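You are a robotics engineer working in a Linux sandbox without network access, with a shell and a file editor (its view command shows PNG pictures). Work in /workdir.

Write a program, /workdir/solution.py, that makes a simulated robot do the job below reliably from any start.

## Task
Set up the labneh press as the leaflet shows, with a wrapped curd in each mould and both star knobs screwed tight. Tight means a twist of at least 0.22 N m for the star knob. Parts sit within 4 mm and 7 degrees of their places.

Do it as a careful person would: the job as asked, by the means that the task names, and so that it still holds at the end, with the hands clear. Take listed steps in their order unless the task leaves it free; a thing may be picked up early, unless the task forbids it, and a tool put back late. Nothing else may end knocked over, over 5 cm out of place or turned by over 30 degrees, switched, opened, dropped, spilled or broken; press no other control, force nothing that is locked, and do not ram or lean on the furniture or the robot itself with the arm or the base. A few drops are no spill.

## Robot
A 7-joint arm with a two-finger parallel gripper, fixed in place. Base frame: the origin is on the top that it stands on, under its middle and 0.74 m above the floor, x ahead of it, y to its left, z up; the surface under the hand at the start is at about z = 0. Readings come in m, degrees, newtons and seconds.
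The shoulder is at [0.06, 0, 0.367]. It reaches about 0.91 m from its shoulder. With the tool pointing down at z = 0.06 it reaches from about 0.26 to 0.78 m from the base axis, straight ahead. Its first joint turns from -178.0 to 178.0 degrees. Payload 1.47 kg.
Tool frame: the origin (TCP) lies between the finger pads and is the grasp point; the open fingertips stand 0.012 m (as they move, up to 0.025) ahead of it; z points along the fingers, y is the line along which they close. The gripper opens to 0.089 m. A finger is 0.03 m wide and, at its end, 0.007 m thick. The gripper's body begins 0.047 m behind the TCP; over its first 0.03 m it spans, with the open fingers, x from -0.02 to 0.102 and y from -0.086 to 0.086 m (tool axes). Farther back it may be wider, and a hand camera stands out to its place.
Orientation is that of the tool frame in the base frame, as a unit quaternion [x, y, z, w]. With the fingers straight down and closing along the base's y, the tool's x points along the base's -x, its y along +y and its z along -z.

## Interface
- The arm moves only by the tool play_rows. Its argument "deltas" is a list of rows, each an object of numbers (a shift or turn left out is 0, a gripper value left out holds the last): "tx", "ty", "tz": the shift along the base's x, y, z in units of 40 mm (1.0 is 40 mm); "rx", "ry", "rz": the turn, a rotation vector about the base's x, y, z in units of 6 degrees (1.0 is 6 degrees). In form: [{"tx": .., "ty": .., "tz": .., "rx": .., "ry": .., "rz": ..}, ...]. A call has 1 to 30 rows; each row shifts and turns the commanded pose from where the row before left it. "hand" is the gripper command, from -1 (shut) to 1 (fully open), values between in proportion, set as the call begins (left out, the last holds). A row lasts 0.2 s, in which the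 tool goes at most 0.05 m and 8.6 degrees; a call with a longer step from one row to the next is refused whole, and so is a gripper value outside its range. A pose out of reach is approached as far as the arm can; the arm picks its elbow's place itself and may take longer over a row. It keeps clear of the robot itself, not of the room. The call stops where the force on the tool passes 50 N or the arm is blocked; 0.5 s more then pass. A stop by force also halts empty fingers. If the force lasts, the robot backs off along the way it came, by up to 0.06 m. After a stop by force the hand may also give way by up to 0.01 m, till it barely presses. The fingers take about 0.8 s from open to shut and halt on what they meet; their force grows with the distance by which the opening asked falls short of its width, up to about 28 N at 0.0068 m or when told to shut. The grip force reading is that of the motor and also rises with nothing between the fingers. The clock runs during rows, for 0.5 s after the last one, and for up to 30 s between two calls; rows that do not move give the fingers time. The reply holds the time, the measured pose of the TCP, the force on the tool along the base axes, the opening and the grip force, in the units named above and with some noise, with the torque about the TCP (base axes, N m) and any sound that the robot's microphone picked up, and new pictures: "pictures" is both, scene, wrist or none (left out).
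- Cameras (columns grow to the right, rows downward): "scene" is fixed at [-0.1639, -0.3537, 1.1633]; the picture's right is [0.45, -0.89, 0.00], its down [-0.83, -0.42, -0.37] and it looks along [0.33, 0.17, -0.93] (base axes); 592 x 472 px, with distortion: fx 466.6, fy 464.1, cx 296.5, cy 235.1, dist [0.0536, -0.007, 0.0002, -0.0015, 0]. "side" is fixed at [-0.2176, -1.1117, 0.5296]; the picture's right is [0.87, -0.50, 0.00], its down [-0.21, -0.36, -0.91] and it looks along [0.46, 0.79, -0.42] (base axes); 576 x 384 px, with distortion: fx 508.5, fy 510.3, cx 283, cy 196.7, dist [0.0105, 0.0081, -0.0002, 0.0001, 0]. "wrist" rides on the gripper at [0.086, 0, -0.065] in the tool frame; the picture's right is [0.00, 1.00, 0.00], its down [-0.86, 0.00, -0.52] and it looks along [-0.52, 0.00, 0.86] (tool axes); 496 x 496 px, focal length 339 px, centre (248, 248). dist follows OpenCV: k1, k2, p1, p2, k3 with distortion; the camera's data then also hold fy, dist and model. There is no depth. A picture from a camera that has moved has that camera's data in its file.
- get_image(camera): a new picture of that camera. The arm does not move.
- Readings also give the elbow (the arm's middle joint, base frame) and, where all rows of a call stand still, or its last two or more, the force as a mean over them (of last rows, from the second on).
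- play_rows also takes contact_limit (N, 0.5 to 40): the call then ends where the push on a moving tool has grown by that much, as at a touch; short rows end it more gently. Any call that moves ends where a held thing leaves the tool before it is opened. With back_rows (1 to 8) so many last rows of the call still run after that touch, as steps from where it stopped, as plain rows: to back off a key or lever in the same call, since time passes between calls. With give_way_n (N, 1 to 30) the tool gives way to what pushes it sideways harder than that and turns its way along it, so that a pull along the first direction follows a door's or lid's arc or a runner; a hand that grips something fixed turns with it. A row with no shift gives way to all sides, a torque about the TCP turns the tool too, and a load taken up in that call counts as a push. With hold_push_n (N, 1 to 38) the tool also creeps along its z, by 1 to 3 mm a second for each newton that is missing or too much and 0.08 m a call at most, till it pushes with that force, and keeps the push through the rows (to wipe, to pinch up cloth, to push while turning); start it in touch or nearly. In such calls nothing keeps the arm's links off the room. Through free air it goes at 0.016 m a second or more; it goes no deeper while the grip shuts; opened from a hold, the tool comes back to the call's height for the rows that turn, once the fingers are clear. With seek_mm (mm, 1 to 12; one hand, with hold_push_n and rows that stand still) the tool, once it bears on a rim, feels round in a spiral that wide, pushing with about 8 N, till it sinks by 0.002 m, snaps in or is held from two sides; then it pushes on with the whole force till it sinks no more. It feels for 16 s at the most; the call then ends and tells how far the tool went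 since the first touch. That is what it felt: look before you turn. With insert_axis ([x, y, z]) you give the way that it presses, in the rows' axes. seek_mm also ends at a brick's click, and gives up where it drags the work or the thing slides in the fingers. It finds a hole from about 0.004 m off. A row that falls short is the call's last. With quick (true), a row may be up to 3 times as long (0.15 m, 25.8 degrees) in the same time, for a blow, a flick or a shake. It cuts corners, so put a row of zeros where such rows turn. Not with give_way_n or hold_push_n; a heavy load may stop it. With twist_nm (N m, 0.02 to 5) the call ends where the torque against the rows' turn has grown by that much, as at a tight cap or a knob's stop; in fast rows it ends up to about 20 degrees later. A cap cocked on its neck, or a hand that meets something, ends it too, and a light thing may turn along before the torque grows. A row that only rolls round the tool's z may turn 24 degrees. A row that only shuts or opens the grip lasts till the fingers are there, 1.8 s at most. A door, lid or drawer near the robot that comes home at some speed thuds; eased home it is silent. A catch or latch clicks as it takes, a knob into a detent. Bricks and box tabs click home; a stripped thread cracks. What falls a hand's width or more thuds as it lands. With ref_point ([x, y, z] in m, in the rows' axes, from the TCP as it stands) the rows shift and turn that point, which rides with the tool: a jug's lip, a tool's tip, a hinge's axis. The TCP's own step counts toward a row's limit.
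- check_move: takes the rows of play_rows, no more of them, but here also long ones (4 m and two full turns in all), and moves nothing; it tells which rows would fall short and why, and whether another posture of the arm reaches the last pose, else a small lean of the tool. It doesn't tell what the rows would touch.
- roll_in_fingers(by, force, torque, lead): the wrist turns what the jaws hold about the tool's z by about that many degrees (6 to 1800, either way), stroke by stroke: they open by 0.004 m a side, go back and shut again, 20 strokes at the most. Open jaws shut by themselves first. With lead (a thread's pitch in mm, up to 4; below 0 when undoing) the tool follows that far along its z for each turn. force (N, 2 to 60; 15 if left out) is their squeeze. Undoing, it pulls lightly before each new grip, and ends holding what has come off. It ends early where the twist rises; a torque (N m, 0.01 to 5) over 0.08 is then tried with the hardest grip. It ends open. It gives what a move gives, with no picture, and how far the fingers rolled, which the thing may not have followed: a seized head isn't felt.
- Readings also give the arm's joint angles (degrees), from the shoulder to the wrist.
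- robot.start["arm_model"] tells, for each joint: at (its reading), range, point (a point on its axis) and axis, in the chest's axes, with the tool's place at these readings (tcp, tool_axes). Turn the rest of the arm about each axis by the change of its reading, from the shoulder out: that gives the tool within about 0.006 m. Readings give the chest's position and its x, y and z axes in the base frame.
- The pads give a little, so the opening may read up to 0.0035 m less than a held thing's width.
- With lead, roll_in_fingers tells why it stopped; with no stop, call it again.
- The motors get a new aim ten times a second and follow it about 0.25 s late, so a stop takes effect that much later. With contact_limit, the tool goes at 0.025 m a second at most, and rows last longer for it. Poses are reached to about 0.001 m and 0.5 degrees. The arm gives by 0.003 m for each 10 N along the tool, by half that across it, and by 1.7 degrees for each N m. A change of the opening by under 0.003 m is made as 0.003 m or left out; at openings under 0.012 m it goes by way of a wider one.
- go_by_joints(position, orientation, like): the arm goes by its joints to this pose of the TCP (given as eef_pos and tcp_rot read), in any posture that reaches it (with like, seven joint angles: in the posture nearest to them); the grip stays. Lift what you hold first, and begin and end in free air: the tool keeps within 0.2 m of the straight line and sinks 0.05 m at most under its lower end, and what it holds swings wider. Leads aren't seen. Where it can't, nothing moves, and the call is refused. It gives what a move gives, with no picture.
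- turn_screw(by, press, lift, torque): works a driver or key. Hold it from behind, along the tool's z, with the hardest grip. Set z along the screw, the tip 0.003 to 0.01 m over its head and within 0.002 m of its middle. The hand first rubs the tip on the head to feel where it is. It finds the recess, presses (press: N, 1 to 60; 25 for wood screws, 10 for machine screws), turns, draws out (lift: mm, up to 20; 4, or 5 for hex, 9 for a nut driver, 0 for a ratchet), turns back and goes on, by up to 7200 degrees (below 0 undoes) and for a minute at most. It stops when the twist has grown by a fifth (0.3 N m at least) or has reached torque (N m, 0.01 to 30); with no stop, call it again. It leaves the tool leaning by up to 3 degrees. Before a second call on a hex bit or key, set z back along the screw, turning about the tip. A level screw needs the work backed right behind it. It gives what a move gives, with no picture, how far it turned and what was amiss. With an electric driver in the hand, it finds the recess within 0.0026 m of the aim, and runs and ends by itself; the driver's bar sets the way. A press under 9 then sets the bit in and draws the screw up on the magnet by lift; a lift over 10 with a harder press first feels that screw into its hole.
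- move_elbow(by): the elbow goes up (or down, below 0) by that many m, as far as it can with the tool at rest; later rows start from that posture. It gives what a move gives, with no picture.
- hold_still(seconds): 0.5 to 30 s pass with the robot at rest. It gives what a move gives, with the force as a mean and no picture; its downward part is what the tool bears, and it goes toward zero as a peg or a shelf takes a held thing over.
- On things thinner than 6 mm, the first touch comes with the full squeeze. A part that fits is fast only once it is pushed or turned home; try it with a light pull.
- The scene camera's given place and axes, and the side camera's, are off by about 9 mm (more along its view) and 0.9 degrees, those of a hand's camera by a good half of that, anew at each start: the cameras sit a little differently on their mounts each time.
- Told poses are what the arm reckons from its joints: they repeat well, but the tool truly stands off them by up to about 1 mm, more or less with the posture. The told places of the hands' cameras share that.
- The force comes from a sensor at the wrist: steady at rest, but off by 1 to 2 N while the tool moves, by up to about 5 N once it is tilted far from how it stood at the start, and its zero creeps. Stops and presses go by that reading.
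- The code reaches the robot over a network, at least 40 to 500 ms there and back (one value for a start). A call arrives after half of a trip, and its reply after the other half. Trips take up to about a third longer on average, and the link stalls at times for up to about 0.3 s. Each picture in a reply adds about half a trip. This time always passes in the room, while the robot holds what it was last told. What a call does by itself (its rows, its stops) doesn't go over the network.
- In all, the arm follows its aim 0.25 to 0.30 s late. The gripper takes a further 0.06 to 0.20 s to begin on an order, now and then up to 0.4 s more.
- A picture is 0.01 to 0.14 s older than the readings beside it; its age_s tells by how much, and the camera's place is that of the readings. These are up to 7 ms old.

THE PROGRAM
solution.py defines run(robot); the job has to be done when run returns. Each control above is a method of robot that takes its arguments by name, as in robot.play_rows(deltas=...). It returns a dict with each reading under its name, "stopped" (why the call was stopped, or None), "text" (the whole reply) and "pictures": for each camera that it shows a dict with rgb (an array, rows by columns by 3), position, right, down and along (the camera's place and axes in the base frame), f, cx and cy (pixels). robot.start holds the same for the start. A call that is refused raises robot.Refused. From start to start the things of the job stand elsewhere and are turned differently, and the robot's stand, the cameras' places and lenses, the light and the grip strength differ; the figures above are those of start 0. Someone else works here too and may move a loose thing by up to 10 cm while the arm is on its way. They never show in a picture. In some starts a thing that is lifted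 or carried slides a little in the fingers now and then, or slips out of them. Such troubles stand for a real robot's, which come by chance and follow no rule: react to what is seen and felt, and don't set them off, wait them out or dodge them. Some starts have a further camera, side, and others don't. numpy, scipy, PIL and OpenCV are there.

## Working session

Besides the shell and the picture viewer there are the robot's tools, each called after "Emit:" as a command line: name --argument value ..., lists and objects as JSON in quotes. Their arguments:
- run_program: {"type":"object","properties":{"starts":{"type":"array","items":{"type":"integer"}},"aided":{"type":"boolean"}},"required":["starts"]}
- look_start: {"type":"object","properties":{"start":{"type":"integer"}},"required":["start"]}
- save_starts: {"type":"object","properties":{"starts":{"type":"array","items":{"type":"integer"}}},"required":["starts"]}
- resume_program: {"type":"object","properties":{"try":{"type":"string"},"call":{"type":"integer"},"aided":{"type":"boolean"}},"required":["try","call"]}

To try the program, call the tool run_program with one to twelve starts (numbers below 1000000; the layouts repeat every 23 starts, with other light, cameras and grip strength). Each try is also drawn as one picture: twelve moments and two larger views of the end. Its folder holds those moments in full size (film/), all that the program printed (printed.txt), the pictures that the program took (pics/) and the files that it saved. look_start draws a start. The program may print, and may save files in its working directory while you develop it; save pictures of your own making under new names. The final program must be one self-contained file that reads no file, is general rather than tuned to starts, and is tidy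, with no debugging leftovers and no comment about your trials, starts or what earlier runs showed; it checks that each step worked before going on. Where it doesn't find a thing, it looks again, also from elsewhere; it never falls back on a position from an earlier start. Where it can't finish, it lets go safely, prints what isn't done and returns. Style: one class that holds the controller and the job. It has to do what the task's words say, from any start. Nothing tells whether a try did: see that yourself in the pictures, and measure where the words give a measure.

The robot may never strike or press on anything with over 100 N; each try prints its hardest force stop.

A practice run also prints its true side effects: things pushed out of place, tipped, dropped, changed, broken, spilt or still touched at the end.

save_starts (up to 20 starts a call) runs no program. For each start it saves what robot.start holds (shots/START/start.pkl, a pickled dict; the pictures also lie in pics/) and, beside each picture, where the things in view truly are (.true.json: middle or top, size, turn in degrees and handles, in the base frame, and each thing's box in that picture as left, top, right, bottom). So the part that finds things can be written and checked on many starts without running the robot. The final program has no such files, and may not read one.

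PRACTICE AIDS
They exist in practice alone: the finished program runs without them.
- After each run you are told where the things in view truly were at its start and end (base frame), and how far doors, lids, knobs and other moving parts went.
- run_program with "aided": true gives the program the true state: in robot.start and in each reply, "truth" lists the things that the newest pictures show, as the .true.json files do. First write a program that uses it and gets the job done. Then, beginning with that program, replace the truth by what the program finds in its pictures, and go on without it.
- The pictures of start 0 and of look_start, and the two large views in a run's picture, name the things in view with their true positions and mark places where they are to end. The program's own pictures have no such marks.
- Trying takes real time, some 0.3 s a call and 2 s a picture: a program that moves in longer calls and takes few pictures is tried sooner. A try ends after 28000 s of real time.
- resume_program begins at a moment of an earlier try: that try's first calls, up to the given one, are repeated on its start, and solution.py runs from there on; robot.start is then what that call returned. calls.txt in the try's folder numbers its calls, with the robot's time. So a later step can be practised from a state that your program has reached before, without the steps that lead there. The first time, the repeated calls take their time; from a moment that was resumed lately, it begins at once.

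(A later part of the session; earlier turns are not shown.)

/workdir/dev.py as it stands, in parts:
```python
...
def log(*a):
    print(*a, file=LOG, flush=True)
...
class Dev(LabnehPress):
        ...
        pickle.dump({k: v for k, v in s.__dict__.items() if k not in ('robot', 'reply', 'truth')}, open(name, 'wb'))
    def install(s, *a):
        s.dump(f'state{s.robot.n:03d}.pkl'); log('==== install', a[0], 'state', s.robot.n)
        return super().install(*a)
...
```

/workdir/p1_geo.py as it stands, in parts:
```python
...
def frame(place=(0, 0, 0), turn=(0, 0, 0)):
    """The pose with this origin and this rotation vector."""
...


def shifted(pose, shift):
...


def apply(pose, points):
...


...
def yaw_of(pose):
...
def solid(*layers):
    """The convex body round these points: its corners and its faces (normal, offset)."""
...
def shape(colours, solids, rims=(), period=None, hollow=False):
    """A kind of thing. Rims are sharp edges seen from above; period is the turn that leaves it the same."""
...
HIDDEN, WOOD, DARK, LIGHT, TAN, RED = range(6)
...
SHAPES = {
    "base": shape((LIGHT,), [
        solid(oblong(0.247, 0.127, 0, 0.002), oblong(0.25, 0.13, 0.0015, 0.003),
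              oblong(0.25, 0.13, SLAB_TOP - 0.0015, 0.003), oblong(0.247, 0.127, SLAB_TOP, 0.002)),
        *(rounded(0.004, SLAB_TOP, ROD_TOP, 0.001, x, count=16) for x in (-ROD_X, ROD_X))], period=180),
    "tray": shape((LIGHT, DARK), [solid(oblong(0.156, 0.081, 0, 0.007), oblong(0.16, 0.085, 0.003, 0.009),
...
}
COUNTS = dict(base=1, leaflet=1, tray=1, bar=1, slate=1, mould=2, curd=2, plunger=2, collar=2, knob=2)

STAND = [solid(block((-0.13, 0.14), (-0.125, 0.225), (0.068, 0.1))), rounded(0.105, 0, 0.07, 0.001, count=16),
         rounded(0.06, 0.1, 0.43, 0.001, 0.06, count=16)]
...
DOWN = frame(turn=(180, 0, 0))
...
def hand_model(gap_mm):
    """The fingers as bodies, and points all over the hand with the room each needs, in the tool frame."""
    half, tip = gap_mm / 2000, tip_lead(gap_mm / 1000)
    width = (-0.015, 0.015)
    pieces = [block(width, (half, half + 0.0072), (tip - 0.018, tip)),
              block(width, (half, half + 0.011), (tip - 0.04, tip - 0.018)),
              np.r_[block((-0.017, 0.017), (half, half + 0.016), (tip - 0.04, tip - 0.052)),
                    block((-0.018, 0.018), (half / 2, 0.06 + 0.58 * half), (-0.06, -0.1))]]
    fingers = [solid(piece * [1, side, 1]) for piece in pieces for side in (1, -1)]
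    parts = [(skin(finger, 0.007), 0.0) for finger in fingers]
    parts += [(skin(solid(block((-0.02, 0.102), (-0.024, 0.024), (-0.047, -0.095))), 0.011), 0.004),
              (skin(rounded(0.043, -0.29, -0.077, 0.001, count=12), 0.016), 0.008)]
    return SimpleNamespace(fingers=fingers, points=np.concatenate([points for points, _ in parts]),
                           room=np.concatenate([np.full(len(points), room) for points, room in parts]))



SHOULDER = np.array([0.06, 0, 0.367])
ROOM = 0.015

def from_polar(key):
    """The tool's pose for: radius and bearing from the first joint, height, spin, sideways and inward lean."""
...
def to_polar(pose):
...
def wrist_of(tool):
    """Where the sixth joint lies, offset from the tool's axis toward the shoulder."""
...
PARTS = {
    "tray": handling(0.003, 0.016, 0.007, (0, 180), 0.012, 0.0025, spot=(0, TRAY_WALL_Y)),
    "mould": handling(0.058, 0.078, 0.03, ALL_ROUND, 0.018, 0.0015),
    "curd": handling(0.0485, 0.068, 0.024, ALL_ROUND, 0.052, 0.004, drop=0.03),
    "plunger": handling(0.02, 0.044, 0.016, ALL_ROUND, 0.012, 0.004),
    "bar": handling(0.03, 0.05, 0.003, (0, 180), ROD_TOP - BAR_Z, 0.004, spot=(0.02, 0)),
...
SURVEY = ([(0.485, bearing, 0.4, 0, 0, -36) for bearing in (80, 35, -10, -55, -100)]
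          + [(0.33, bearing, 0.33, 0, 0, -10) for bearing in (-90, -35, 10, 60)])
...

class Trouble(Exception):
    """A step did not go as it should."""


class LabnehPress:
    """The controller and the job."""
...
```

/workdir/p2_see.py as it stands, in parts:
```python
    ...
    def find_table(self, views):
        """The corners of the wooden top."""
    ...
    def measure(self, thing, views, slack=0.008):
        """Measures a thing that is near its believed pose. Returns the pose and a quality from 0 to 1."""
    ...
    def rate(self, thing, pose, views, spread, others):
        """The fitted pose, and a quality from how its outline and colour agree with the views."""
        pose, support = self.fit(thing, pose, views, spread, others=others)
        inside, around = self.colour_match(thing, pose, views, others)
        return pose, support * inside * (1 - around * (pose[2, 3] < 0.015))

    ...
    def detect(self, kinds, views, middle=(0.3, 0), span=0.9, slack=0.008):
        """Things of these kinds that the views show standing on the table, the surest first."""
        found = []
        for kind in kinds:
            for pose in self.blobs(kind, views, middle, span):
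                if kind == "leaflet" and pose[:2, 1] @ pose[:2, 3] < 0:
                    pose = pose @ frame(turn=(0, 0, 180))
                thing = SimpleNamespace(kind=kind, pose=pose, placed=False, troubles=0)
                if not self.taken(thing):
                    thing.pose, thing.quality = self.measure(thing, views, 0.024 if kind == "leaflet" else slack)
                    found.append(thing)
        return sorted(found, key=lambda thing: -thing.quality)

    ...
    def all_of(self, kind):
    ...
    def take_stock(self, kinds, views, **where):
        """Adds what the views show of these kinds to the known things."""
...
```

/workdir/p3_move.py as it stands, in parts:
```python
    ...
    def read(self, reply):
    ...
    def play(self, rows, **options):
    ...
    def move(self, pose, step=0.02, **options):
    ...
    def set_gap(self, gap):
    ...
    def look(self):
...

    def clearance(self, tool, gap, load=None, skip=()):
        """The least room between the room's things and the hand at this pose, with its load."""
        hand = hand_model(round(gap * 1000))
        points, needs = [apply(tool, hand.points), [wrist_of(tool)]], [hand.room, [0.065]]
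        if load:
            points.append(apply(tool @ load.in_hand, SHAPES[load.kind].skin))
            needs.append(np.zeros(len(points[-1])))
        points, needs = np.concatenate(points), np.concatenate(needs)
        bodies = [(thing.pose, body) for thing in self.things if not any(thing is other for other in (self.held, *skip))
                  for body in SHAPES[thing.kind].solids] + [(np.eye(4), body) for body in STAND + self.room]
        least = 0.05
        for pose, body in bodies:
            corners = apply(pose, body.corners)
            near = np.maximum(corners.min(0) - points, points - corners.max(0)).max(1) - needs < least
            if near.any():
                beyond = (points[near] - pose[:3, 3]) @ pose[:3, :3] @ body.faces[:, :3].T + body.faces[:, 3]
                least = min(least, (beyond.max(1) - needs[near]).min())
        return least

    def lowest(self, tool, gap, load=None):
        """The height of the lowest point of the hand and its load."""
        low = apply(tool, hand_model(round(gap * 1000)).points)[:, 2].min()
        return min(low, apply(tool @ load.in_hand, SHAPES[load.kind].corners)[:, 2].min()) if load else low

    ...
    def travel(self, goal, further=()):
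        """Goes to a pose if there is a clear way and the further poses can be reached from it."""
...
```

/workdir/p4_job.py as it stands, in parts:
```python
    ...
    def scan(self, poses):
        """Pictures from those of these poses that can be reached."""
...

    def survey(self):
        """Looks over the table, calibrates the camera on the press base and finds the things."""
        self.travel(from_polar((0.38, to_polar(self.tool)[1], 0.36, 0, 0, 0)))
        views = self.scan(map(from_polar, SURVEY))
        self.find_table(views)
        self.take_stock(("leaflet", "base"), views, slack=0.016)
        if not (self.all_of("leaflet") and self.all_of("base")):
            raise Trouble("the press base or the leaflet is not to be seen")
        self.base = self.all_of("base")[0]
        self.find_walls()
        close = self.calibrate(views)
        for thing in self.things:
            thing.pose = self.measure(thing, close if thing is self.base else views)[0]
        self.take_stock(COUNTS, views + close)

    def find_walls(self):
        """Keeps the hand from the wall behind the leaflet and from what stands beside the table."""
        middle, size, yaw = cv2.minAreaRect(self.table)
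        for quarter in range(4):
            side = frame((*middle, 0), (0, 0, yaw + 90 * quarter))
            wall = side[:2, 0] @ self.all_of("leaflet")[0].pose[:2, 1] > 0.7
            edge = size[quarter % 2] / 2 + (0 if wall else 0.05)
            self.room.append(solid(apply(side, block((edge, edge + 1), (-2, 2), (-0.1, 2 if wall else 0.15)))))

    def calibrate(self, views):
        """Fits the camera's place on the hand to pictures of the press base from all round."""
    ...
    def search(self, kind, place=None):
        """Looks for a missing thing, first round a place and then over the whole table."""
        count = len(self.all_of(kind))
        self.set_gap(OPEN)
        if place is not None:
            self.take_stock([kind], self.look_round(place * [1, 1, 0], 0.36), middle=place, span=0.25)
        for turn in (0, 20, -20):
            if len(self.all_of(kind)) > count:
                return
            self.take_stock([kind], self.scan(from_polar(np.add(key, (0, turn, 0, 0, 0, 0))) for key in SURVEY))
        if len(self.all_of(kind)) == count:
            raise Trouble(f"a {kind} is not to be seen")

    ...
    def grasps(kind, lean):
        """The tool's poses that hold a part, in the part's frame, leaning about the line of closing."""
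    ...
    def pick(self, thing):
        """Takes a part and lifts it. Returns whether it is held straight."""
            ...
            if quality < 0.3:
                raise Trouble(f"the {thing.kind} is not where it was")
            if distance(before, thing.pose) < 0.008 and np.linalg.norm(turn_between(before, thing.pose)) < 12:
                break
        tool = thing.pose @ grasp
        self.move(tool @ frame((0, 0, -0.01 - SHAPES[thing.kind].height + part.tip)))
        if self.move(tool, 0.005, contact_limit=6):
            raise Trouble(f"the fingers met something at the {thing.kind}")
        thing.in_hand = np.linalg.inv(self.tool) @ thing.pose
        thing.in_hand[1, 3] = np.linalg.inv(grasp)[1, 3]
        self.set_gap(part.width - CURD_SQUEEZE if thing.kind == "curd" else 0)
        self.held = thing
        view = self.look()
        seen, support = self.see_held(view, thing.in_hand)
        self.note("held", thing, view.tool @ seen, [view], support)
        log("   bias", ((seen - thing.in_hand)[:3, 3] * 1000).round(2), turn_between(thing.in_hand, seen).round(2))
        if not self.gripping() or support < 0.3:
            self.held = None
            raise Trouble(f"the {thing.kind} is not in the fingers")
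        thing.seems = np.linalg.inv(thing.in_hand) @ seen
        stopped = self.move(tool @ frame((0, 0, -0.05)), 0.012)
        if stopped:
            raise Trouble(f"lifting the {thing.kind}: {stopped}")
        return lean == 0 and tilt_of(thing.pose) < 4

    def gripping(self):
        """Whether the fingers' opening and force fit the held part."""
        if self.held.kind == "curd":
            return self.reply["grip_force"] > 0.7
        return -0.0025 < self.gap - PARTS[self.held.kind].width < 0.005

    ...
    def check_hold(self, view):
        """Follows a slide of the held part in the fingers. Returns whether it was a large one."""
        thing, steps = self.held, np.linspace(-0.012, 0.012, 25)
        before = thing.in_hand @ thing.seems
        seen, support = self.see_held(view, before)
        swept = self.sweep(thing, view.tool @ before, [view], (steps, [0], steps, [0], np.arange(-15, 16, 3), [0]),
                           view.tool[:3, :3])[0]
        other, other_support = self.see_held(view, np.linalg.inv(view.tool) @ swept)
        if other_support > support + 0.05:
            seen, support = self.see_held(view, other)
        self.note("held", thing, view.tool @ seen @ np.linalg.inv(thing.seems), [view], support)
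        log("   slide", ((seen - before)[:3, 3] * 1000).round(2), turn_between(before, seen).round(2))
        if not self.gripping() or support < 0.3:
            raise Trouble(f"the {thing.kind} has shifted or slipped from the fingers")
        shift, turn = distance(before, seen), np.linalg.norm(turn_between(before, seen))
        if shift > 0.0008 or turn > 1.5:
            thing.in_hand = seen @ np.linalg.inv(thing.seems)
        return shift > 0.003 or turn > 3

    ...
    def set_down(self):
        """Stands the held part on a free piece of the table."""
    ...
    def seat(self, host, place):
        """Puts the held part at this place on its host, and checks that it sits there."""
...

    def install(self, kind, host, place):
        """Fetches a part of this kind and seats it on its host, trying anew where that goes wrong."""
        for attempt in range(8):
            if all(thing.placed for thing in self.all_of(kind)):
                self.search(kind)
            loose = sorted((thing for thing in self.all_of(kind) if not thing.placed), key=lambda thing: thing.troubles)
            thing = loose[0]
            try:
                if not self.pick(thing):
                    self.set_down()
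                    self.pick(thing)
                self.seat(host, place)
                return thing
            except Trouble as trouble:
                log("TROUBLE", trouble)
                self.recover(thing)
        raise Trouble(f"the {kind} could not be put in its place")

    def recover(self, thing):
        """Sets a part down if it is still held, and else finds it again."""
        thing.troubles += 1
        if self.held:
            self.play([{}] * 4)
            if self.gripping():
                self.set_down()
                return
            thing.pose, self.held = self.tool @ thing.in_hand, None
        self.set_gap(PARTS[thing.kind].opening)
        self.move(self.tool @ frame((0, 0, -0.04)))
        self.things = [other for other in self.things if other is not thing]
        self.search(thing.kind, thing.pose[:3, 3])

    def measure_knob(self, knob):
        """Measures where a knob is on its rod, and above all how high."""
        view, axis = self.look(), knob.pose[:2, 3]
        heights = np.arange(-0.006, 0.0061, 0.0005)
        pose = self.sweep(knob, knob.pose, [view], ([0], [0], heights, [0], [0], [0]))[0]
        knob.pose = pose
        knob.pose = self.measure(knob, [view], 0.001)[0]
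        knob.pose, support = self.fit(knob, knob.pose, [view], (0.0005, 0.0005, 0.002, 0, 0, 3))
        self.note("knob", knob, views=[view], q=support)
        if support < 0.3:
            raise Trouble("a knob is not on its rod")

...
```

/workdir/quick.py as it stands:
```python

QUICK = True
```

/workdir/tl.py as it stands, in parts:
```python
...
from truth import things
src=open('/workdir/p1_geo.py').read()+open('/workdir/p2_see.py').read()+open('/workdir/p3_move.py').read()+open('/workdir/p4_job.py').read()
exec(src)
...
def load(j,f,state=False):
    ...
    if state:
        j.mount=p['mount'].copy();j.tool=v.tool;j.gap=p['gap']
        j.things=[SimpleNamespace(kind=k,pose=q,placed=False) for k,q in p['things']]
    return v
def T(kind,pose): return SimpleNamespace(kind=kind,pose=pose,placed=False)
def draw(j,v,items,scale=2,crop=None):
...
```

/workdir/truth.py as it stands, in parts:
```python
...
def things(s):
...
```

View /tmp/m.png

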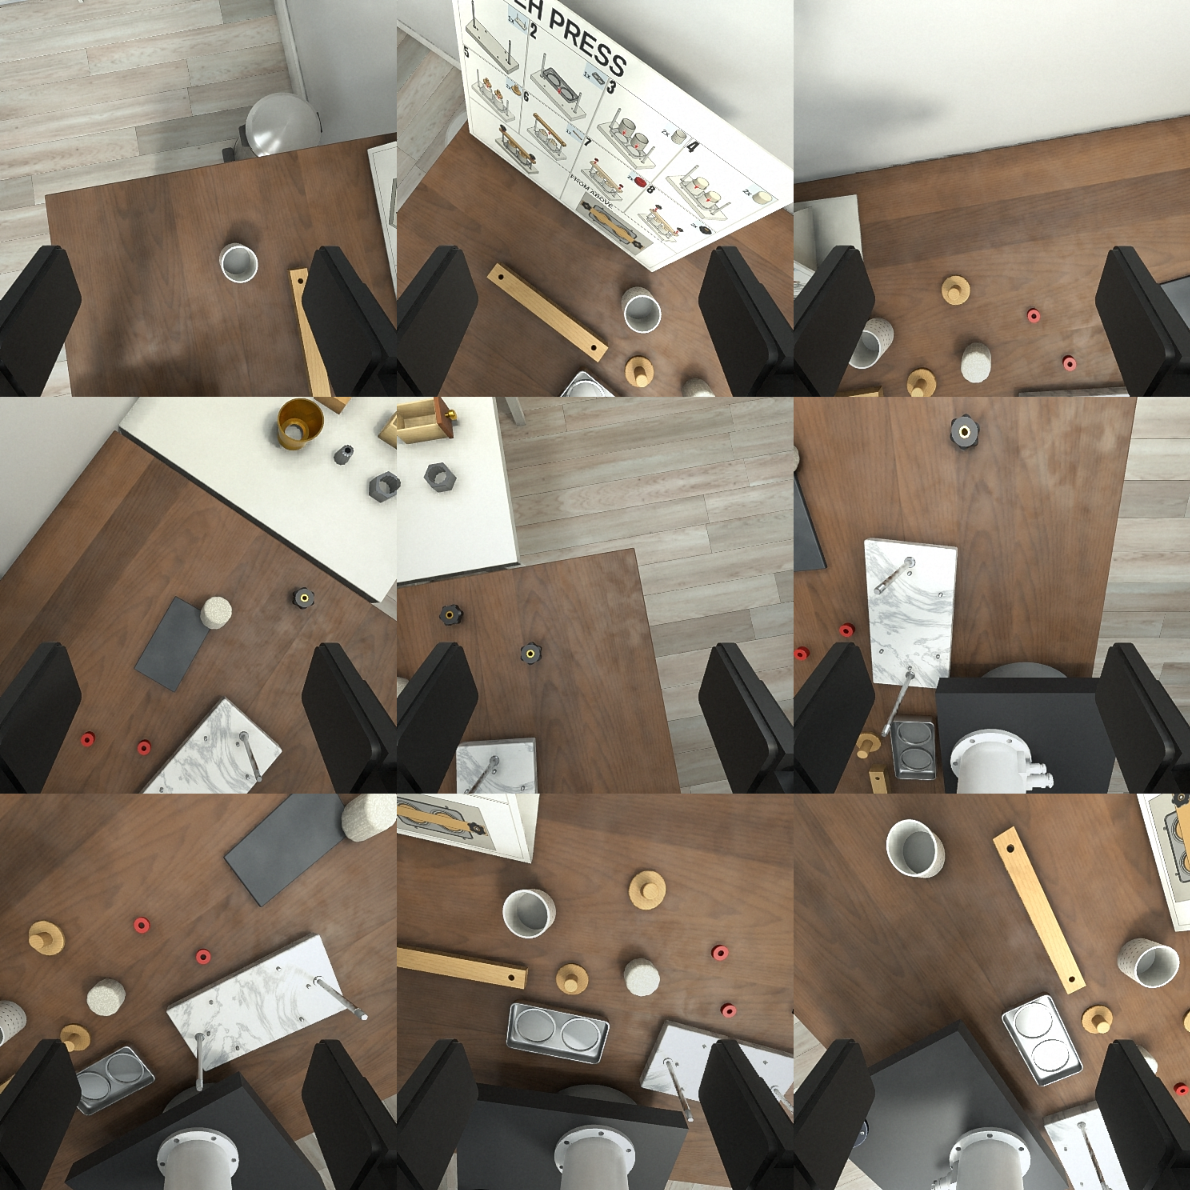

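```bash
cd /workdir && cp -r p1_geo.py p2_see.py p3_move.py p4_job.py /tmp/ && python3 - <<'E'
import re
for f in ('p2_see.py','p3_move.py','p4_job.py','dev.py'):
    s=open(f).read()
    s=re.sub(r'SHAPES\[(thing|other|load|host|over|under)\.kind\]',r'\1.form',s)
    open(f,'w').write(s)
s=open('p1_geo.py').read()
s=s.replace('''COUNTS = dict(''','''SQUEEZED_CURD = shape((LIGHT,), [solid(SHAPES["curd"].corners * [1, 0.885, 1])])
COUNTS = dict(''')
s=s.replace('''                                  for finger in''','''for finger in''')
s=s.replace('''
                           room=np.concatenate([np.full(len(points), room) for points, room in parts]))



''','''
                           room=np.concatenate([np.full(len(points), room) for points, room in parts]))


''')
s=s.replace('''class Trouble(Exception):''','''def new_thing(kind, pose):
    return SimpleNamespace(kind=kind, form=SHAPES[kind], pose=pose, placed=False, troubles=0)


class Trouble(Exception):''')
open('p1_geo.py','w').write(s)

s=open('p2_see.py').read()
s=s.replace("thing = SimpleNamespace(kind=kind, pose=pose, placed=False, troubles=0)","thing = new_thing(kind, pose)")
s=s.replace("return pose, support * inside * (1 - around * (pose[2, 3] < 0.015))",
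"""on_wood = pose[2, 3] < 0.015 and thing.kind != "leaflet"
        return pose, support * inside * (1 - around * on_wood)""")
open('p2_see.py','w').write(s)

s=open('p3_move.py').read()
old=s[s.index('    def clearance('):s.index('    def lowest(')]
new='''    def clearance(self, tool, gap, load=None, skip=()):
        """The least room between the room's things and the hand at this pose, with its load."""
        hand = hand_model(round(gap * 1000))
        points, needs = [[wrist_of(tool)], apply(tool, hand.points)], [[0.065], hand.room]
        if load:
            points.append(apply(tool @ load.in_hand, load.form.skin))
            needs.append(np.zeros(len(points[-1])))
        points, needs = np.concatenate(points), np.concatenate(needs)
        bodies = [(thing.pose, body) for thing in self.things if not any(thing is other for other in (self.held, *skip))
                  for body in thing.form.solids] + [(np.eye(4), body) for body in STAND + self.room]
        least = 0.05
        for pose, body in bodies:
            corners = apply(pose, body.corners)
            near = np.maximum(corners.min(0) - points, points - corners.max(0)).max(1) - needs < least
            near[0] &= body is not STAND[-1]  # the arm itself keeps its wrist off its column
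            if near.any():
                beyond = (points[near] - pose[:3, 3]) @ pose[:3, :3] @ body.faces[:, :3].T + body.faces[:, 3]
                least = min(least, (beyond.max(1) - needs[near]).min())
        return least

'''
s=s.replace(old,new)
open('p3_move.py','w').write(s)

s=open('p4_job.py').read()
old=s[s.index('    def survey('):s.index('    def find_walls(')]
new='''    def overview(self, turn):
        """Pictures of the whole table, from stands that are swung round by this much."""
        return self.scan(from_polar(np.add(key, (0, turn, 0, 0, 0, 0))) for key in SURVEY)

    def survey(self):
        """Looks over the table, calibrates the camera on the press base and finds the things."""
        self.travel(from_polar((0.38, to_polar(self.tool)[1], 0.36, 0, 0, 0)))
        views = []
        for turn in (0, 20, -20):
            views += self.overview(turn)
            self.find_table(views)
            for kind in ("leaflet", "base"):
                self.take_stock([kind], views, slack=0.016)
            if len(self.things) == 2:
                break
        else:
            raise Trouble("the press base or the leaflet is not to be seen")
        self.base = self.all_of("base")[0]
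        self.find_walls()
        close = self.calibrate(views)
        for thing in self.things:
            thing.pose = self.measure(thing, close if thing is self.base else views)[0]
        self.take_stock(COUNTS, views + close)

'''
s=s.replace(old,new)
s=s.replace("self.take_stock([kind], self.scan(from_polar(np.add(key, (0, turn, 0, 0, 0, 0))) for key in SURVEY))","self.take_stock([kind], self.overview(turn))")
s=s.replace('''        thing.in_hand = np.linalg.inv(self.tool) @ thing.pose
''','''        if not thing.form.period:
            thing.pose = thing.pose @ frame(turn=(0, 0, yaw_of(grasp @ DOWN)))
        thing.in_hand = np.linalg.inv(self.tool) @ thing.pose
''')
s=s.replace('''        self.held = thing
        view = self.look()
''','''        self.hold(thing)
        view = self.look()
''')
s=s.replace('''            self.held = None
            raise Trouble(f"the {thing.kind} is not in the fingers")''','''            self.hold(None)
            raise Trouble(f"the {thing.kind} is not in the fingers")''')
s=s.replace('''    def gripping(self):''','''    def hold(self, thing):
        """Notes which part, if any, is in the fingers."""
        if self.held:
            self.held.form = SHAPES[self.held.kind]
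        self.held = thing
        if thing and thing.kind == "curd":
            thing.form = SQUEEZED_CURD

    def gripping(self):''')
s=s.replace('''        self.held = None
        self.move(shifted(self.tool, (0, 0, rise + 0.03)))''','''        self.hold(None)
        self.move(shifted(self.tool, (0, 0, rise + 0.03)))''')
s=s.replace("if other_support > support + 0.05:","log('   supports', round(support, 2), round(other_support, 2), ((other - before)[:3, 3] * 1000).round(1))\n        if other_support > support + 0.15:")
old=s[s.index('    def install('):s.index('    def measure_knob(')]
new='''    def install(self, kind, host, place):
        """Fetches a part of this kind and seats it on its host, trying anew where that goes wrong."""
        thing = None
        for _ in range(8):
            try:
                if thing:
                    self.recover(thing)
                if all(other.placed for other in self.all_of(kind)):
                    self.search(kind)
                thing = min((other for other in self.all_of(kind) if not other.placed), key=lambda other: other.troubles)
                if not self.pick(thing):
                    self.set_down()
                    self.pick(thing)
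                self.seat(host, place)
                return thing
            except Trouble as trouble:
                log("TROUBLE", trouble)
                if "not to be seen" in str(trouble):
                    raise
        raise Trouble(f"the {kind} could not be put in its place")

    def recover(self, thing):
        """Sets a part down if it is still held, and else finds it again."""
        thing.troubles += 1
        if self.held:
            self.play([{}] * 4)
            if self.gripping():
                self.set_down()
                return
            thing.pose = self.tool @ thing.in_hand
            self.hold(None)
        self.set_gap(PARTS[thing.kind].opening)
        self.move(self.tool @ frame((0, 0, -0.04)))
        self.things = [other for other in self.things if other is not thing]
        self.search(thing.kind, thing.pose[:3, 3])

'''
s=s.replace(old,new)
open('p4_job.py','w').write(s)
s=open('tl.py').read()
s=s.replace("SimpleNamespace(kind=k,pose=q,placed=False)","new_thing(k,q)").replace("return SimpleNamespace(kind=kind,pose=pose,placed=False)","return new_thing(kind,pose)")
open('tl.py','w').write(s)
E
grep -n "SHAPES\[" p2_see.py p3_move.py p4_job.py dev.py; python3 -c "
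from tl import *
for y in (0,30,200):
  for lean in (0,24): 
    g=frame(turn=(0,0,y))@LabnehPress.grasps('curd',lean)[0];print(yaw_of(g@DOWN))
"; ./build.sh quick.py dev.py devrun.py
```

```text
p2_see.py:211:        form = SHAPES[kind]
p4_job.py:154:            self.held.form = SHAPES[self.held.kind]
p4_job.py:397:            self.install("plunger", mould, (0, 0, FLOOR + SHAPES["curd"].height))
0.0
0.0
29.999999999999996
29.999999999999996
-160.00000000000003
-160.00000000000003
```

Emit:
run_program --starts '[0,1,2,3,4,5,6,7]' --aided true

```text
start 0: the program ran to its end; ended at 461 s after 255 calls; force stops 0; side effects: none; picture: runs/016_start0/film.png
truly, at the start (base frame, m): press base middle [0.124, -0.417, 0.072], turned -26.0 degrees; whey tray middle [0.382, 0.026, 0.01], turned 95.0 degrees; press bar middle [0.3, 0.07, 0.009], turned -90.0 degrees; cheese mould middle [0.192, 0.231, 0.028], turned 39.0 degrees; wrapped curd middle [0.196, -0.626, 0.02], turned 66.0 degrees; wooden plunger middle [0.183, -0.192, 0.017], turned 58.0 degrees; thrust collar middle [0.416, -0.339, 0.005], turned 146.0 degrees; cheese mould middle [0.21, 0.003, 0.028], turned -119.0 degrees; wrapped curd middle [0.313, -0.303, 0.02], turned -175.0 degrees; wooden plunger middle [0.396, 0.181, 0.017], turned 67.0 degrees; thrust collar middle [0.415, -0.398, 0.005], turned -118.0 degrees; star knob middle [0.06, -0.574, 0.011], turned 77.0 degrees; star knob middle [0.437, -0.689, 0.011], turned -144.0 degrees; press leaflet middle [0.572, 0.153, 0.133], turned -92.0 degrees
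truly, at the end (base frame, m): press base middle [0.124, -0.417, 0.072], turned -26.0 degrees; whey tray middle [0.124, -0.416, 0.034], turned 154.0 degrees; press bar middle [0.3, 0.07, 0.009], turned -90.0 degrees; cheese mould middle [0.09, -0.398, 0.056], turned -54.0 degrees; wrapped curd middle [0.196, -0.626, 0.02], turned 66.0 degrees; wooden plunger middle [0.183, -0.192, 0.017], turned 58.0 degrees; thrust collar middle [0.416, -0.339, 0.005], turned 146.0 degrees; cheese mould middle [0.157, -0.433, 0.056], turned 34.0 degrees; wrapped curd middle [0.313, -0.303, 0.02], turned -175.0 degrees; wooden plunger middle [0.396, 0.181, 0.017], turned 67.0 degrees; thrust collar middle [0.415, -0.398, 0.005], turned -118.0 degrees; star knob middle [0.06, -0.574, 0.011], turned 77.0 degrees; star knob middle [0.437, -0.689, 0.011], turned -144.0 degrees; press leaflet middle [0.572, 0.153, 0.133], turned -92.0 degrees
  ~~~~~~~~~~~~~~~^^^^^^^
  File "solution.py", line 1033, in recover
    self.search(thing.kind, thing.pose[:3, 3])
    ~~~~~~~~~~~^^^^^^^^^^^^^^^^^^^^^^^^^^^^^^^
  File "solution.py", line 771, in search
    raise Trouble(f"a {kind} is not to be seen")
<run_path>.Trouble: a mould is not to be seen

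start 1: the program ran to its end; ended at 1077 s after 484 calls; force stops 0; side effects: none; picture: runs/016_start1/film.png
truly, at the start (base frame, m): press base middle [0.187, -0.199, 0.072], turned -96.0 degrees; whey tray middle [0.214, 0.09, 0.01], turned -93.0 degrees; press bar middle [0.302, 0.269, 0.009], turned -91.0 degrees; cheese mould middle [0.201, 0.423, 0.028], turned -165.0 degrees; wrapped curd middle [0.336, -0.022, 0.02], turned -67.0 degrees; wooden plunger middle [0.309, 0.079, 0.017], turned -163.0 degrees; thrust collar middle [0.3, -0.178, 0.005], turned 166.0 degrees; cheese mould middle [0.401, 0.145, 0.028], turned -26.0 degrees; wrapped curd middle [0.333, -0.44, 0.026], turned -129.0 degrees; wooden plunger middle [0.454, -0.004, 0.017], turned -169.0 degrees; thrust collar middle [0.389, -0.132, 0.005], turned -56.0 degrees; star knob middle [0.22, -0.552, 0.011], turned 32.0 degrees; star knob middle [0.091, -0.461, 0.011], turned -10.0 degrees; press leaflet middle [0.565, 0.362, 0.133], turned -92.0 degrees
truly, at the end (base frame, m): press base middle [0.201, -0.15, 0.072], turned -95.0 degrees; whey tray middle [0.201, -0.15, 0.034], turned 85.0 degrees; press bar middle [0.202, -0.15, 0.115], turned 85.0 degrees; cheese mould middle [0.205, -0.112, 0.056], turned 72.0 degrees; wrapped curd middle [0.205, -0.11, 0.052], turned -115.0 degrees; wooden plunger middle [0.198, -0.186, 0.089], turned 126.0 degrees; thrust collar middle [0.21, -0.05, 0.129], turned -179.0 degrees; cheese mould middle [0.198, -0.187, 0.056], turned -127.0 degrees; wrapped curd middle [0.199, -0.187, 0.052], turned -120.0 degrees; wooden plunger middle [0.204, -0.111, 0.089], turned 140.0 degrees; thrust collar middle [0.192, -0.249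, 0.129], turned -104.0 degrees; star knob middle [0.192, -0.249, 0.151], turned -175.0 degrees; star knob middle [0.21, -0.05, 0.153], turned -91.0 degrees; slate board middle [0.36, -0.354, 0.004], turned -84.0 degrees

start 2: the program ran to its end; ended at 749 s after 527 calls; force stops 0; side effects: press collar1 is still touched; picture: runs/016_start2/film.png
truly, at the start (base frame, m): press base middle [0.126, -0.252, 0.072], turned -43.0 degrees; whey tray middle [0.444, -0.229, 0.01], turned 172.0 degrees; press bar middle [0.35, 0.325, 0.009], turned 64.0 degrees; cheese mould middle [0.157, 0.265, 0.028], turned -116.0 degrees; wrapped curd middle [0.289, -0.533, 0.02], turned -95.0 degrees; wooden plunger middle [0.317, -0.013, 0.017], turned 165.0 degrees; thrust collar middle [0.182, -0.456, 0.005], turned -60.0 degrees; cheese mould middle [0.411, -0.081, 0.028], turned -36.0 degrees; wrapped curd middle [0.433, -0.514, 0.02], turned -179.0 degrees; wooden plunger middle [0.401, 0.102, 0.017], turned -55.0 degrees; thrust collar middle [0.425, -0.401, 0.005], turned -83.0 degrees; star knob middle [0.435, -0.62, 0.011], turned -114.0 degrees; star knob middle [0.256, -0.455, 0.011], turned -152.0 degrees; slate board middle [0.35, -0.415, 0.004], turned -90.0 degrees
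truly, at the end (base frame, m): press base middle [0.126, -0.252, 0.072], turned -43.0 degrees; whey tray middle [0.126, -0.253, 0.034], turned 137.0 degrees; press bar middle [0.126, -0.252, 0.115], turned -43.0 degrees; cheese mould middle [0.153, -0.279, 0.056], turned 80.0 degrees; wrapped curd middle [0.097, -0.228, 0.052], turned -107.0 degrees; wooden plunger middle [0.153, -0.279, 0.089], turned 92.0 degrees; thrust collar middle [0.2, -0.32, 0.129], turned -58.0 degrees; cheese mould middle [0.098, -0.227, 0.056], turned -93.0 degrees; wrapped curd middle [0.153, -0.279, 0.052], turned 165.0 degrees; wooden plunger middle [0.098, -0.228, 0.089], turned 172.0 degrees; thrust collar middle [0.048, -0.27, 0.246], turned -171.0 degrees; star knob middle [0.435, -0.62, 0.011], turned -114.0 degrees; star knob middle [0.256, -0.455, 0.011], turned -152.0 degrees; slate board middle [0.35, -0.415, 0.004], turned -90.0 degrees
^^^^^^^^^^^^^^^^^^^^^^^^^
  File "solution.py", line 1159, in install
    return super().install(*a)
           ~~~~~~~~~~~~~~~^^^^
  File "solution.py", line 1018, in install
    raise Trouble(f"the {kind} could not be put in its place")
<run_path>.Trouble: the collar could not be put in its place

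start 3: the program ran to its end; ended at 646 s after 347 calls; force stops 0; side effects: press curd0 broken; press curd1 broken; press knob1 is still touched; picture: runs/016_start3/film.png
truly, at the start (base frame, m): press base middle [0.231, 0.098, 0.072], turned -68.0 degrees; whey tray middle [0.509, 0.025, 0.01], turned -56.0 degrees; press bar middle [0.618, 0.433, 0.009], turned 38.0 degrees; cheese mould middle [0.756, 0.311, 0.028], turned -26.0 degrees; wrapped curd middle [0.419, -0.282, 0.02], turned -102.0 degrees; wooden plunger middle [0.584, 0.216, 0.017], turned -45.0 degrees; thrust collar middle [0.412, -0.18, 0.005], turned -128.0 degrees; cheese mould middle [0.477, 0.23, 0.028], turned 115.0 degrees; wrapped curd middle [0.242, -0.236, 0.025], turned 47.0 degrees; wooden plunger middle [0.702, 0.179, 0.017], turned -56.0 degrees; thrust collar middle [0.357, -0.249, 0.005], turned -72.0 degrees; star knob middle [0.45, -0.104, 0.011], turned 26.0 degrees; star knob middle [0.007, -0.194, 0.011], turned -91.0 degrees
truly, at the end (base frame, m): press base middle [0.231, 0.098, 0.072], turned -68.0 degrees; whey tray middle [0.231, 0.098, 0.034], turned 112.0 degrees; press bar middle [0.231, 0.099, 0.115], turned 112.0 degrees; cheese mould middle [0.246, 0.062, 0.056], turned 45.0 degrees; wrapped curd middle [0.219, 0.135, 0.052], turned -3.0 degrees; wooden plunger middle [0.218, 0.134, 0.089], turned -22.0 degrees; thrust collar middle [0.269, 0.006, 0.129], turned -94.0 degrees; cheese mould middle [0.218, 0.133, 0.056], turned 153.0 degrees; wrapped curd middle [0.246, 0.062, 0.052], turned 85.0 degrees; wooden plunger middle [0.247, 0.062, 0.089], turned -48.0 degrees; thrust collar middle [0.193, 0.191, 0.129], turned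 26.0 degrees; star knob middle [0.269, 0.006, 0.151], turned -155.0 degrees; star knob middle [0.008, -0.193, 0.093], turned -91.0 degrees; slate board middle [0.213, -0.178, 0.004], turned -126.0 degrees; ring burr middle [-0.141, -0.438, 0.011], turned -135.0 degrees; cone burr middle [-0.081, -0.513, 0.012], turned -135.0 degrees
e "solution.py", line 1124, in g
    r = f(**k)
           ~~~~~~~~~~~~^^
Refused: row 1 steps farther than a row can; nothing moved

start 4: the program ran to its end; ended at 517 s after 249 calls; force stops 0; side effects: none; picture: runs/016_start4/film.png
truly, at the start (base frame, m): press base middle [0.134, -0.311, 0.072], turned 159.0 degrees; whey tray middle [0.517, -0.147, 0.01], turned 13.0 degrees; press bar middle [0.3, 0.186, 0.009], turned -89.0 degrees; cheese mould middle [0.163, 0.351, 0.028], turned -13.0 degrees; wrapped curd middle [0.367, -0.207, 0.02], turned 91.0 degrees; wooden plunger middle [0.204, -0.145, 0.017], turned 103.0 degrees; thrust collar middle [0.311, -0.549, 0.005], turned 150.0 degrees; cheese mould middle [0.214, 0.085, 0.028], turned -18.0 degrees; wrapped curd middle [0.343, -0.475, 0.028], turned -121.0 degrees; wooden plunger middle [0.322, -0.013, 0.017], turned 96.0 degrees; thrust collar middle [0.54, -0.415, 0.005], turned 148.0 degrees; star knob middle [0.448, -0.329, 0.011], turned -25.0 degrees; star knob middle [0.214, -0.632, 0.011], turned 18.0 degrees; slate board middle [0.356, -0.408, 0.004], turned -83.0 degrees
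truly, at the end (base frame, m): press base middle [0.134, -0.311, 0.072], turned 159.0 degrees; whey tray middle [0.134, -0.311, 0.034], turned -21.0 degrees; press bar middle [0.3, 0.186, 0.009], turned -89.0 degrees; cheese mould middle [0.099, -0.298, 0.056], turned -154.0 degrees; wrapped curd middle [0.367, -0.207, 0.02], turned 91.0 degrees; wooden plunger middle [0.204, -0.145, 0.017], turned 103.0 degrees; thrust collar middle [0.311, -0.549, 0.005], turned 150.0 degrees; cheese mould middle [0.076, -0.501, 0.028], turned -124.0 degrees; wrapped curd middle [0.343, -0.475, 0.028], turned -121.0 degrees; wooden plunger middle [0.322, -0.013, 0.017], turned 96.0 degrees; thrust collar middle [0.54, -0.415, 0.005], turned 148.0 degrees; star knob middle [0.448, -0.329, 0.011], turned -25.0 degrees; star knob middle [0.214, -0.632, 0.011], turned 18.0 degrees; slate board middle [0.356, -0.408, 0.004], turned -83.0 degrees
^^^^^^^^^^^^^^^^^^^^^^^^^^
  File "solution.py", line 1159, in install
    return super().install(*a)
           ~~~~~~~~~~~~~~~^^^^
  File "solution.py", line 1018, in install
    raise Trouble(f"the {kind} could not be put in its place")
<run_path>.Trouble: the mould could not be put in its place

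start 5: the program ran to its end; ended at 1000 s after 459 calls; force stops 0; side effects: none; picture: runs/016_start5/film.png
truly, at the start (base frame, m): press base middle [0.066, -0.285, 0.072], turned 172.0 degrees; whey tray middle [0.336, -0.103, 0.01], turned 156.0 degrees; press bar middle [0.253, 0.12, 0.009], turned -92.0 degrees; cheese mould middle [0.183, 0.339, 0.028], turned -79.0 degrees; wrapped curd middle [0.154, -0.62, 0.02], turned -92.0 degrees; wooden plunger middle [0.467, -0.34, 0.017], turned 43.0 degrees; thrust collar middle [0.248, -0.616, 0.005], turned -88.0 degrees; cheese mould middle [0.179, 0.055, 0.028], turned 113.0 degrees; wrapped curd middle [0.423, -0.478, 0.02], turned 131.0 degrees; wooden plunger middle [0.35, 0.153, 0.017], turned 0.0 degrees; thrust collar middle [0.135, -0.427, 0.005], turned 34.0 degrees; star knob middle [0.293, -0.316, 0.011], turned -131.0 degrees; star knob middle [0.038, -0.521, 0.011], turned 136.0 degrees; slate board middle [0.3, -0.465, 0.004], turned -90.0 degrees
truly, at the end (base frame, m): press base middle [0.066, -0.285, 0.072], turned 172.0 degrees; whey tray middle [0.065, -0.285, 0.034], turned 172.0 degrees; press bar middle [0.067, -0.285, 0.115], turned 172.0 degrees; cheese mould middle [0.103, -0.291, 0.056], turned 153.0 degrees; wrapped curd middle [0.028, -0.279, 0.052], turned -80.0 degrees; wooden plunger middle [0.103, -0.292, 0.089], turned 6.0 degrees; thrust collar middle [0.165, -0.299, 0.129], turned -82.0 degrees; cheese mould middle [0.027, -0.279, 0.056], turned 81.0 degrees; wrapped curd middle [0.102, -0.291, 0.052], turned 125.0 degrees; wooden plunger middle [0.027, -0.28, 0.089], turned -127.0 degrees; thrust collar middle [-0.033, -0.271,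 0.129], turned -5.0 degrees; star knob middle [-0.033, -0.271, 0.152], turned -34.0 degrees; star knob middle [0.165, -0.298, 0.152], turned -56.0 degrees

start 6: the program ran to its end; ended at 533 s after 260 calls; force stops 0; side effects: none; picture: runs/016_start6/film.png
truly, at the start (base frame, m): press base middle [0.451, 0.022, 0.072], turned -8.0 degrees; whey tray middle [0.189, 0.273, 0.01], turned -82.0 degrees; press bar middle [0.289, 0.346, 0.009], turned -90.0 degrees; cheese mould middle [0.373, 0.516, 0.028], turned 100.0 degrees; wrapped curd middle [0.187, -0.235, 0.02], turned 13.0 degrees; wooden plunger middle [0.332, 0.166, 0.017], turned 156.0 degrees; thrust collar middle [0.514, -0.243, 0.005], turned -169.0 degrees; cheese mould middle [0.366, 0.325, 0.028], turned 75.0 degrees; wrapped curd middle [0.495, -0.159, 0.02], turned -171.0 degrees; wooden plunger middle [0.223, 0.481, 0.017], turned 55.0 degrees; thrust collar middle [0.201, -0.038, 0.005], turned -175.0 degrees; star knob middle [0.199, 0.087, 0.011], turned 85.0 degrees; star knob middle [0.366, -0.406, 0.011], turned 169.0 degrees; slate board middle [0.35, -0.215, 0.004], turned -90.0 degrees
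truly, at the end (base frame, m): press base middle [0.451, 0.022, 0.072], turned -8.0 degrees; whey tray middle [0.451, 0.022, 0.034], turned 172.0 degrees; press bar middle [0.289, 0.346, 0.009], turned -90.0 degrees; cheese mould middle [0.489, 0.017, 0.056], turned 78.0 degrees; wrapped curd middle [0.273, -0.228, 0.024], turned 109.0 degrees; wooden plunger middle [0.332, 0.166, 0.017], turned 156.0 degrees; thrust collar middle [0.514, -0.243, 0.005], turned -169.0 degrees; cheese mould middle [0.414, 0.027, 0.056], turned 38.0 degrees; wrapped curd middle [0.415, 0.025, 0.053], turned -147.0 degrees; wooden plunger middle [0.223, 0.481, 0.017], turned 55.0 degrees; thrust collar middle [0.201, -0.038, 0.005], turned -175.0 degrees; star knob middle [0.199, 0.087, 0.011], turned 85.0 degrees; star knob middle [0.366, -0.406, 0.011], turned 169.0 degrees; slate board middle [0.35, -0.215, 0.004], turned -90.0 degrees
^^^^^^^^^^^^^^^^^^^^^^^^^^^
  File "solution.py", line 1159, in install
    return super().install(*a)
           ~~~~~~~~~~~~~~~^^^^
  File "solution.py", line 1018, in install
    raise Trouble(f"the {kind} could not be put in its place")
<run_path>.Trouble: the curd could not be put in its place

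start 7: the program ran to its end; ended at 677 s after 330 calls; force stops 0; side effects: press curd0 broken; picture: runs/016_start7/film.png
truly, at the start (base frame, m): press base middle [0.554, -0.086, 0.072], turned -42.0 degrees; whey tray middle [0.453, 0.298, 0.01], turned -117.0 degrees; press bar middle [0.764, 0.272, 0.009], turned -127.0 degrees; cheese mould middle [0.754, 0.427, 0.028], turned -66.0 degrees; wrapped curd middle [0.13, -0.245, 0.02], turned 63.0 degrees; wooden plunger middle [0.551, 0.111, 0.017], turned 150.0 degrees; thrust collar middle [0.057, -0.224, 0.005], turned 52.0 degrees; cheese mould middle [0.636, 0.334, 0.028], turned -147.0 degrees; wrapped curd middle [0.313, 0.019, 0.02], turned -72.0 degrees; wooden plunger middle [0.65, -0.007, 0.017], turned 84.0 degrees; thrust collar middle [0.415, -0.329, 0.005], turned 25.0 degrees; star knob middle [0.202, -0.31, 0.011], turned 108.0 degrees; star knob middle [0.339, 0.093, 0.011], turned 142.0 degrees; slate board middle [0.308, -0.187, 0.004], turned -135.0 degrees
truly, at the end (base frame, m): press base middle [0.554, -0.086, 0.072], turned -42.0 degrees; whey tray middle [0.555, -0.086, 0.034], turned 138.0 degrees; press bar middle [0.554, -0.086, 0.115], turned -43.0 degrees; cheese mould middle [0.528, -0.06, 0.056], turned -108.0 degrees; wrapped curd middle [0.527, -0.059, 0.052], turned 127.0 degrees; wooden plunger middle [0.528, -0.06, 0.089], turned 122.0 degrees; thrust collar middle [0.481, -0.018, 0.129], turned 143.0 degrees; cheese mould middle [0.583, -0.111, 0.056], turned -175.0 degrees; wrapped curd middle [0.584, -0.111, 0.052], turned -99.0 degrees; wooden plunger middle [0.584, -0.112, 0.089], turned 175.0 degrees; thrust collar middle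 [0.628, -0.154, 0.129], turned 57.0 degrees; star knob middle [0.48, -0.018, 0.152], turned -48.0 degrees; star knob middle [0.628, -0.153, 0.151], turned -62.0 degrees; slate board middle [0.308, -0.187, 0.004], turned -135.0 degrees
```

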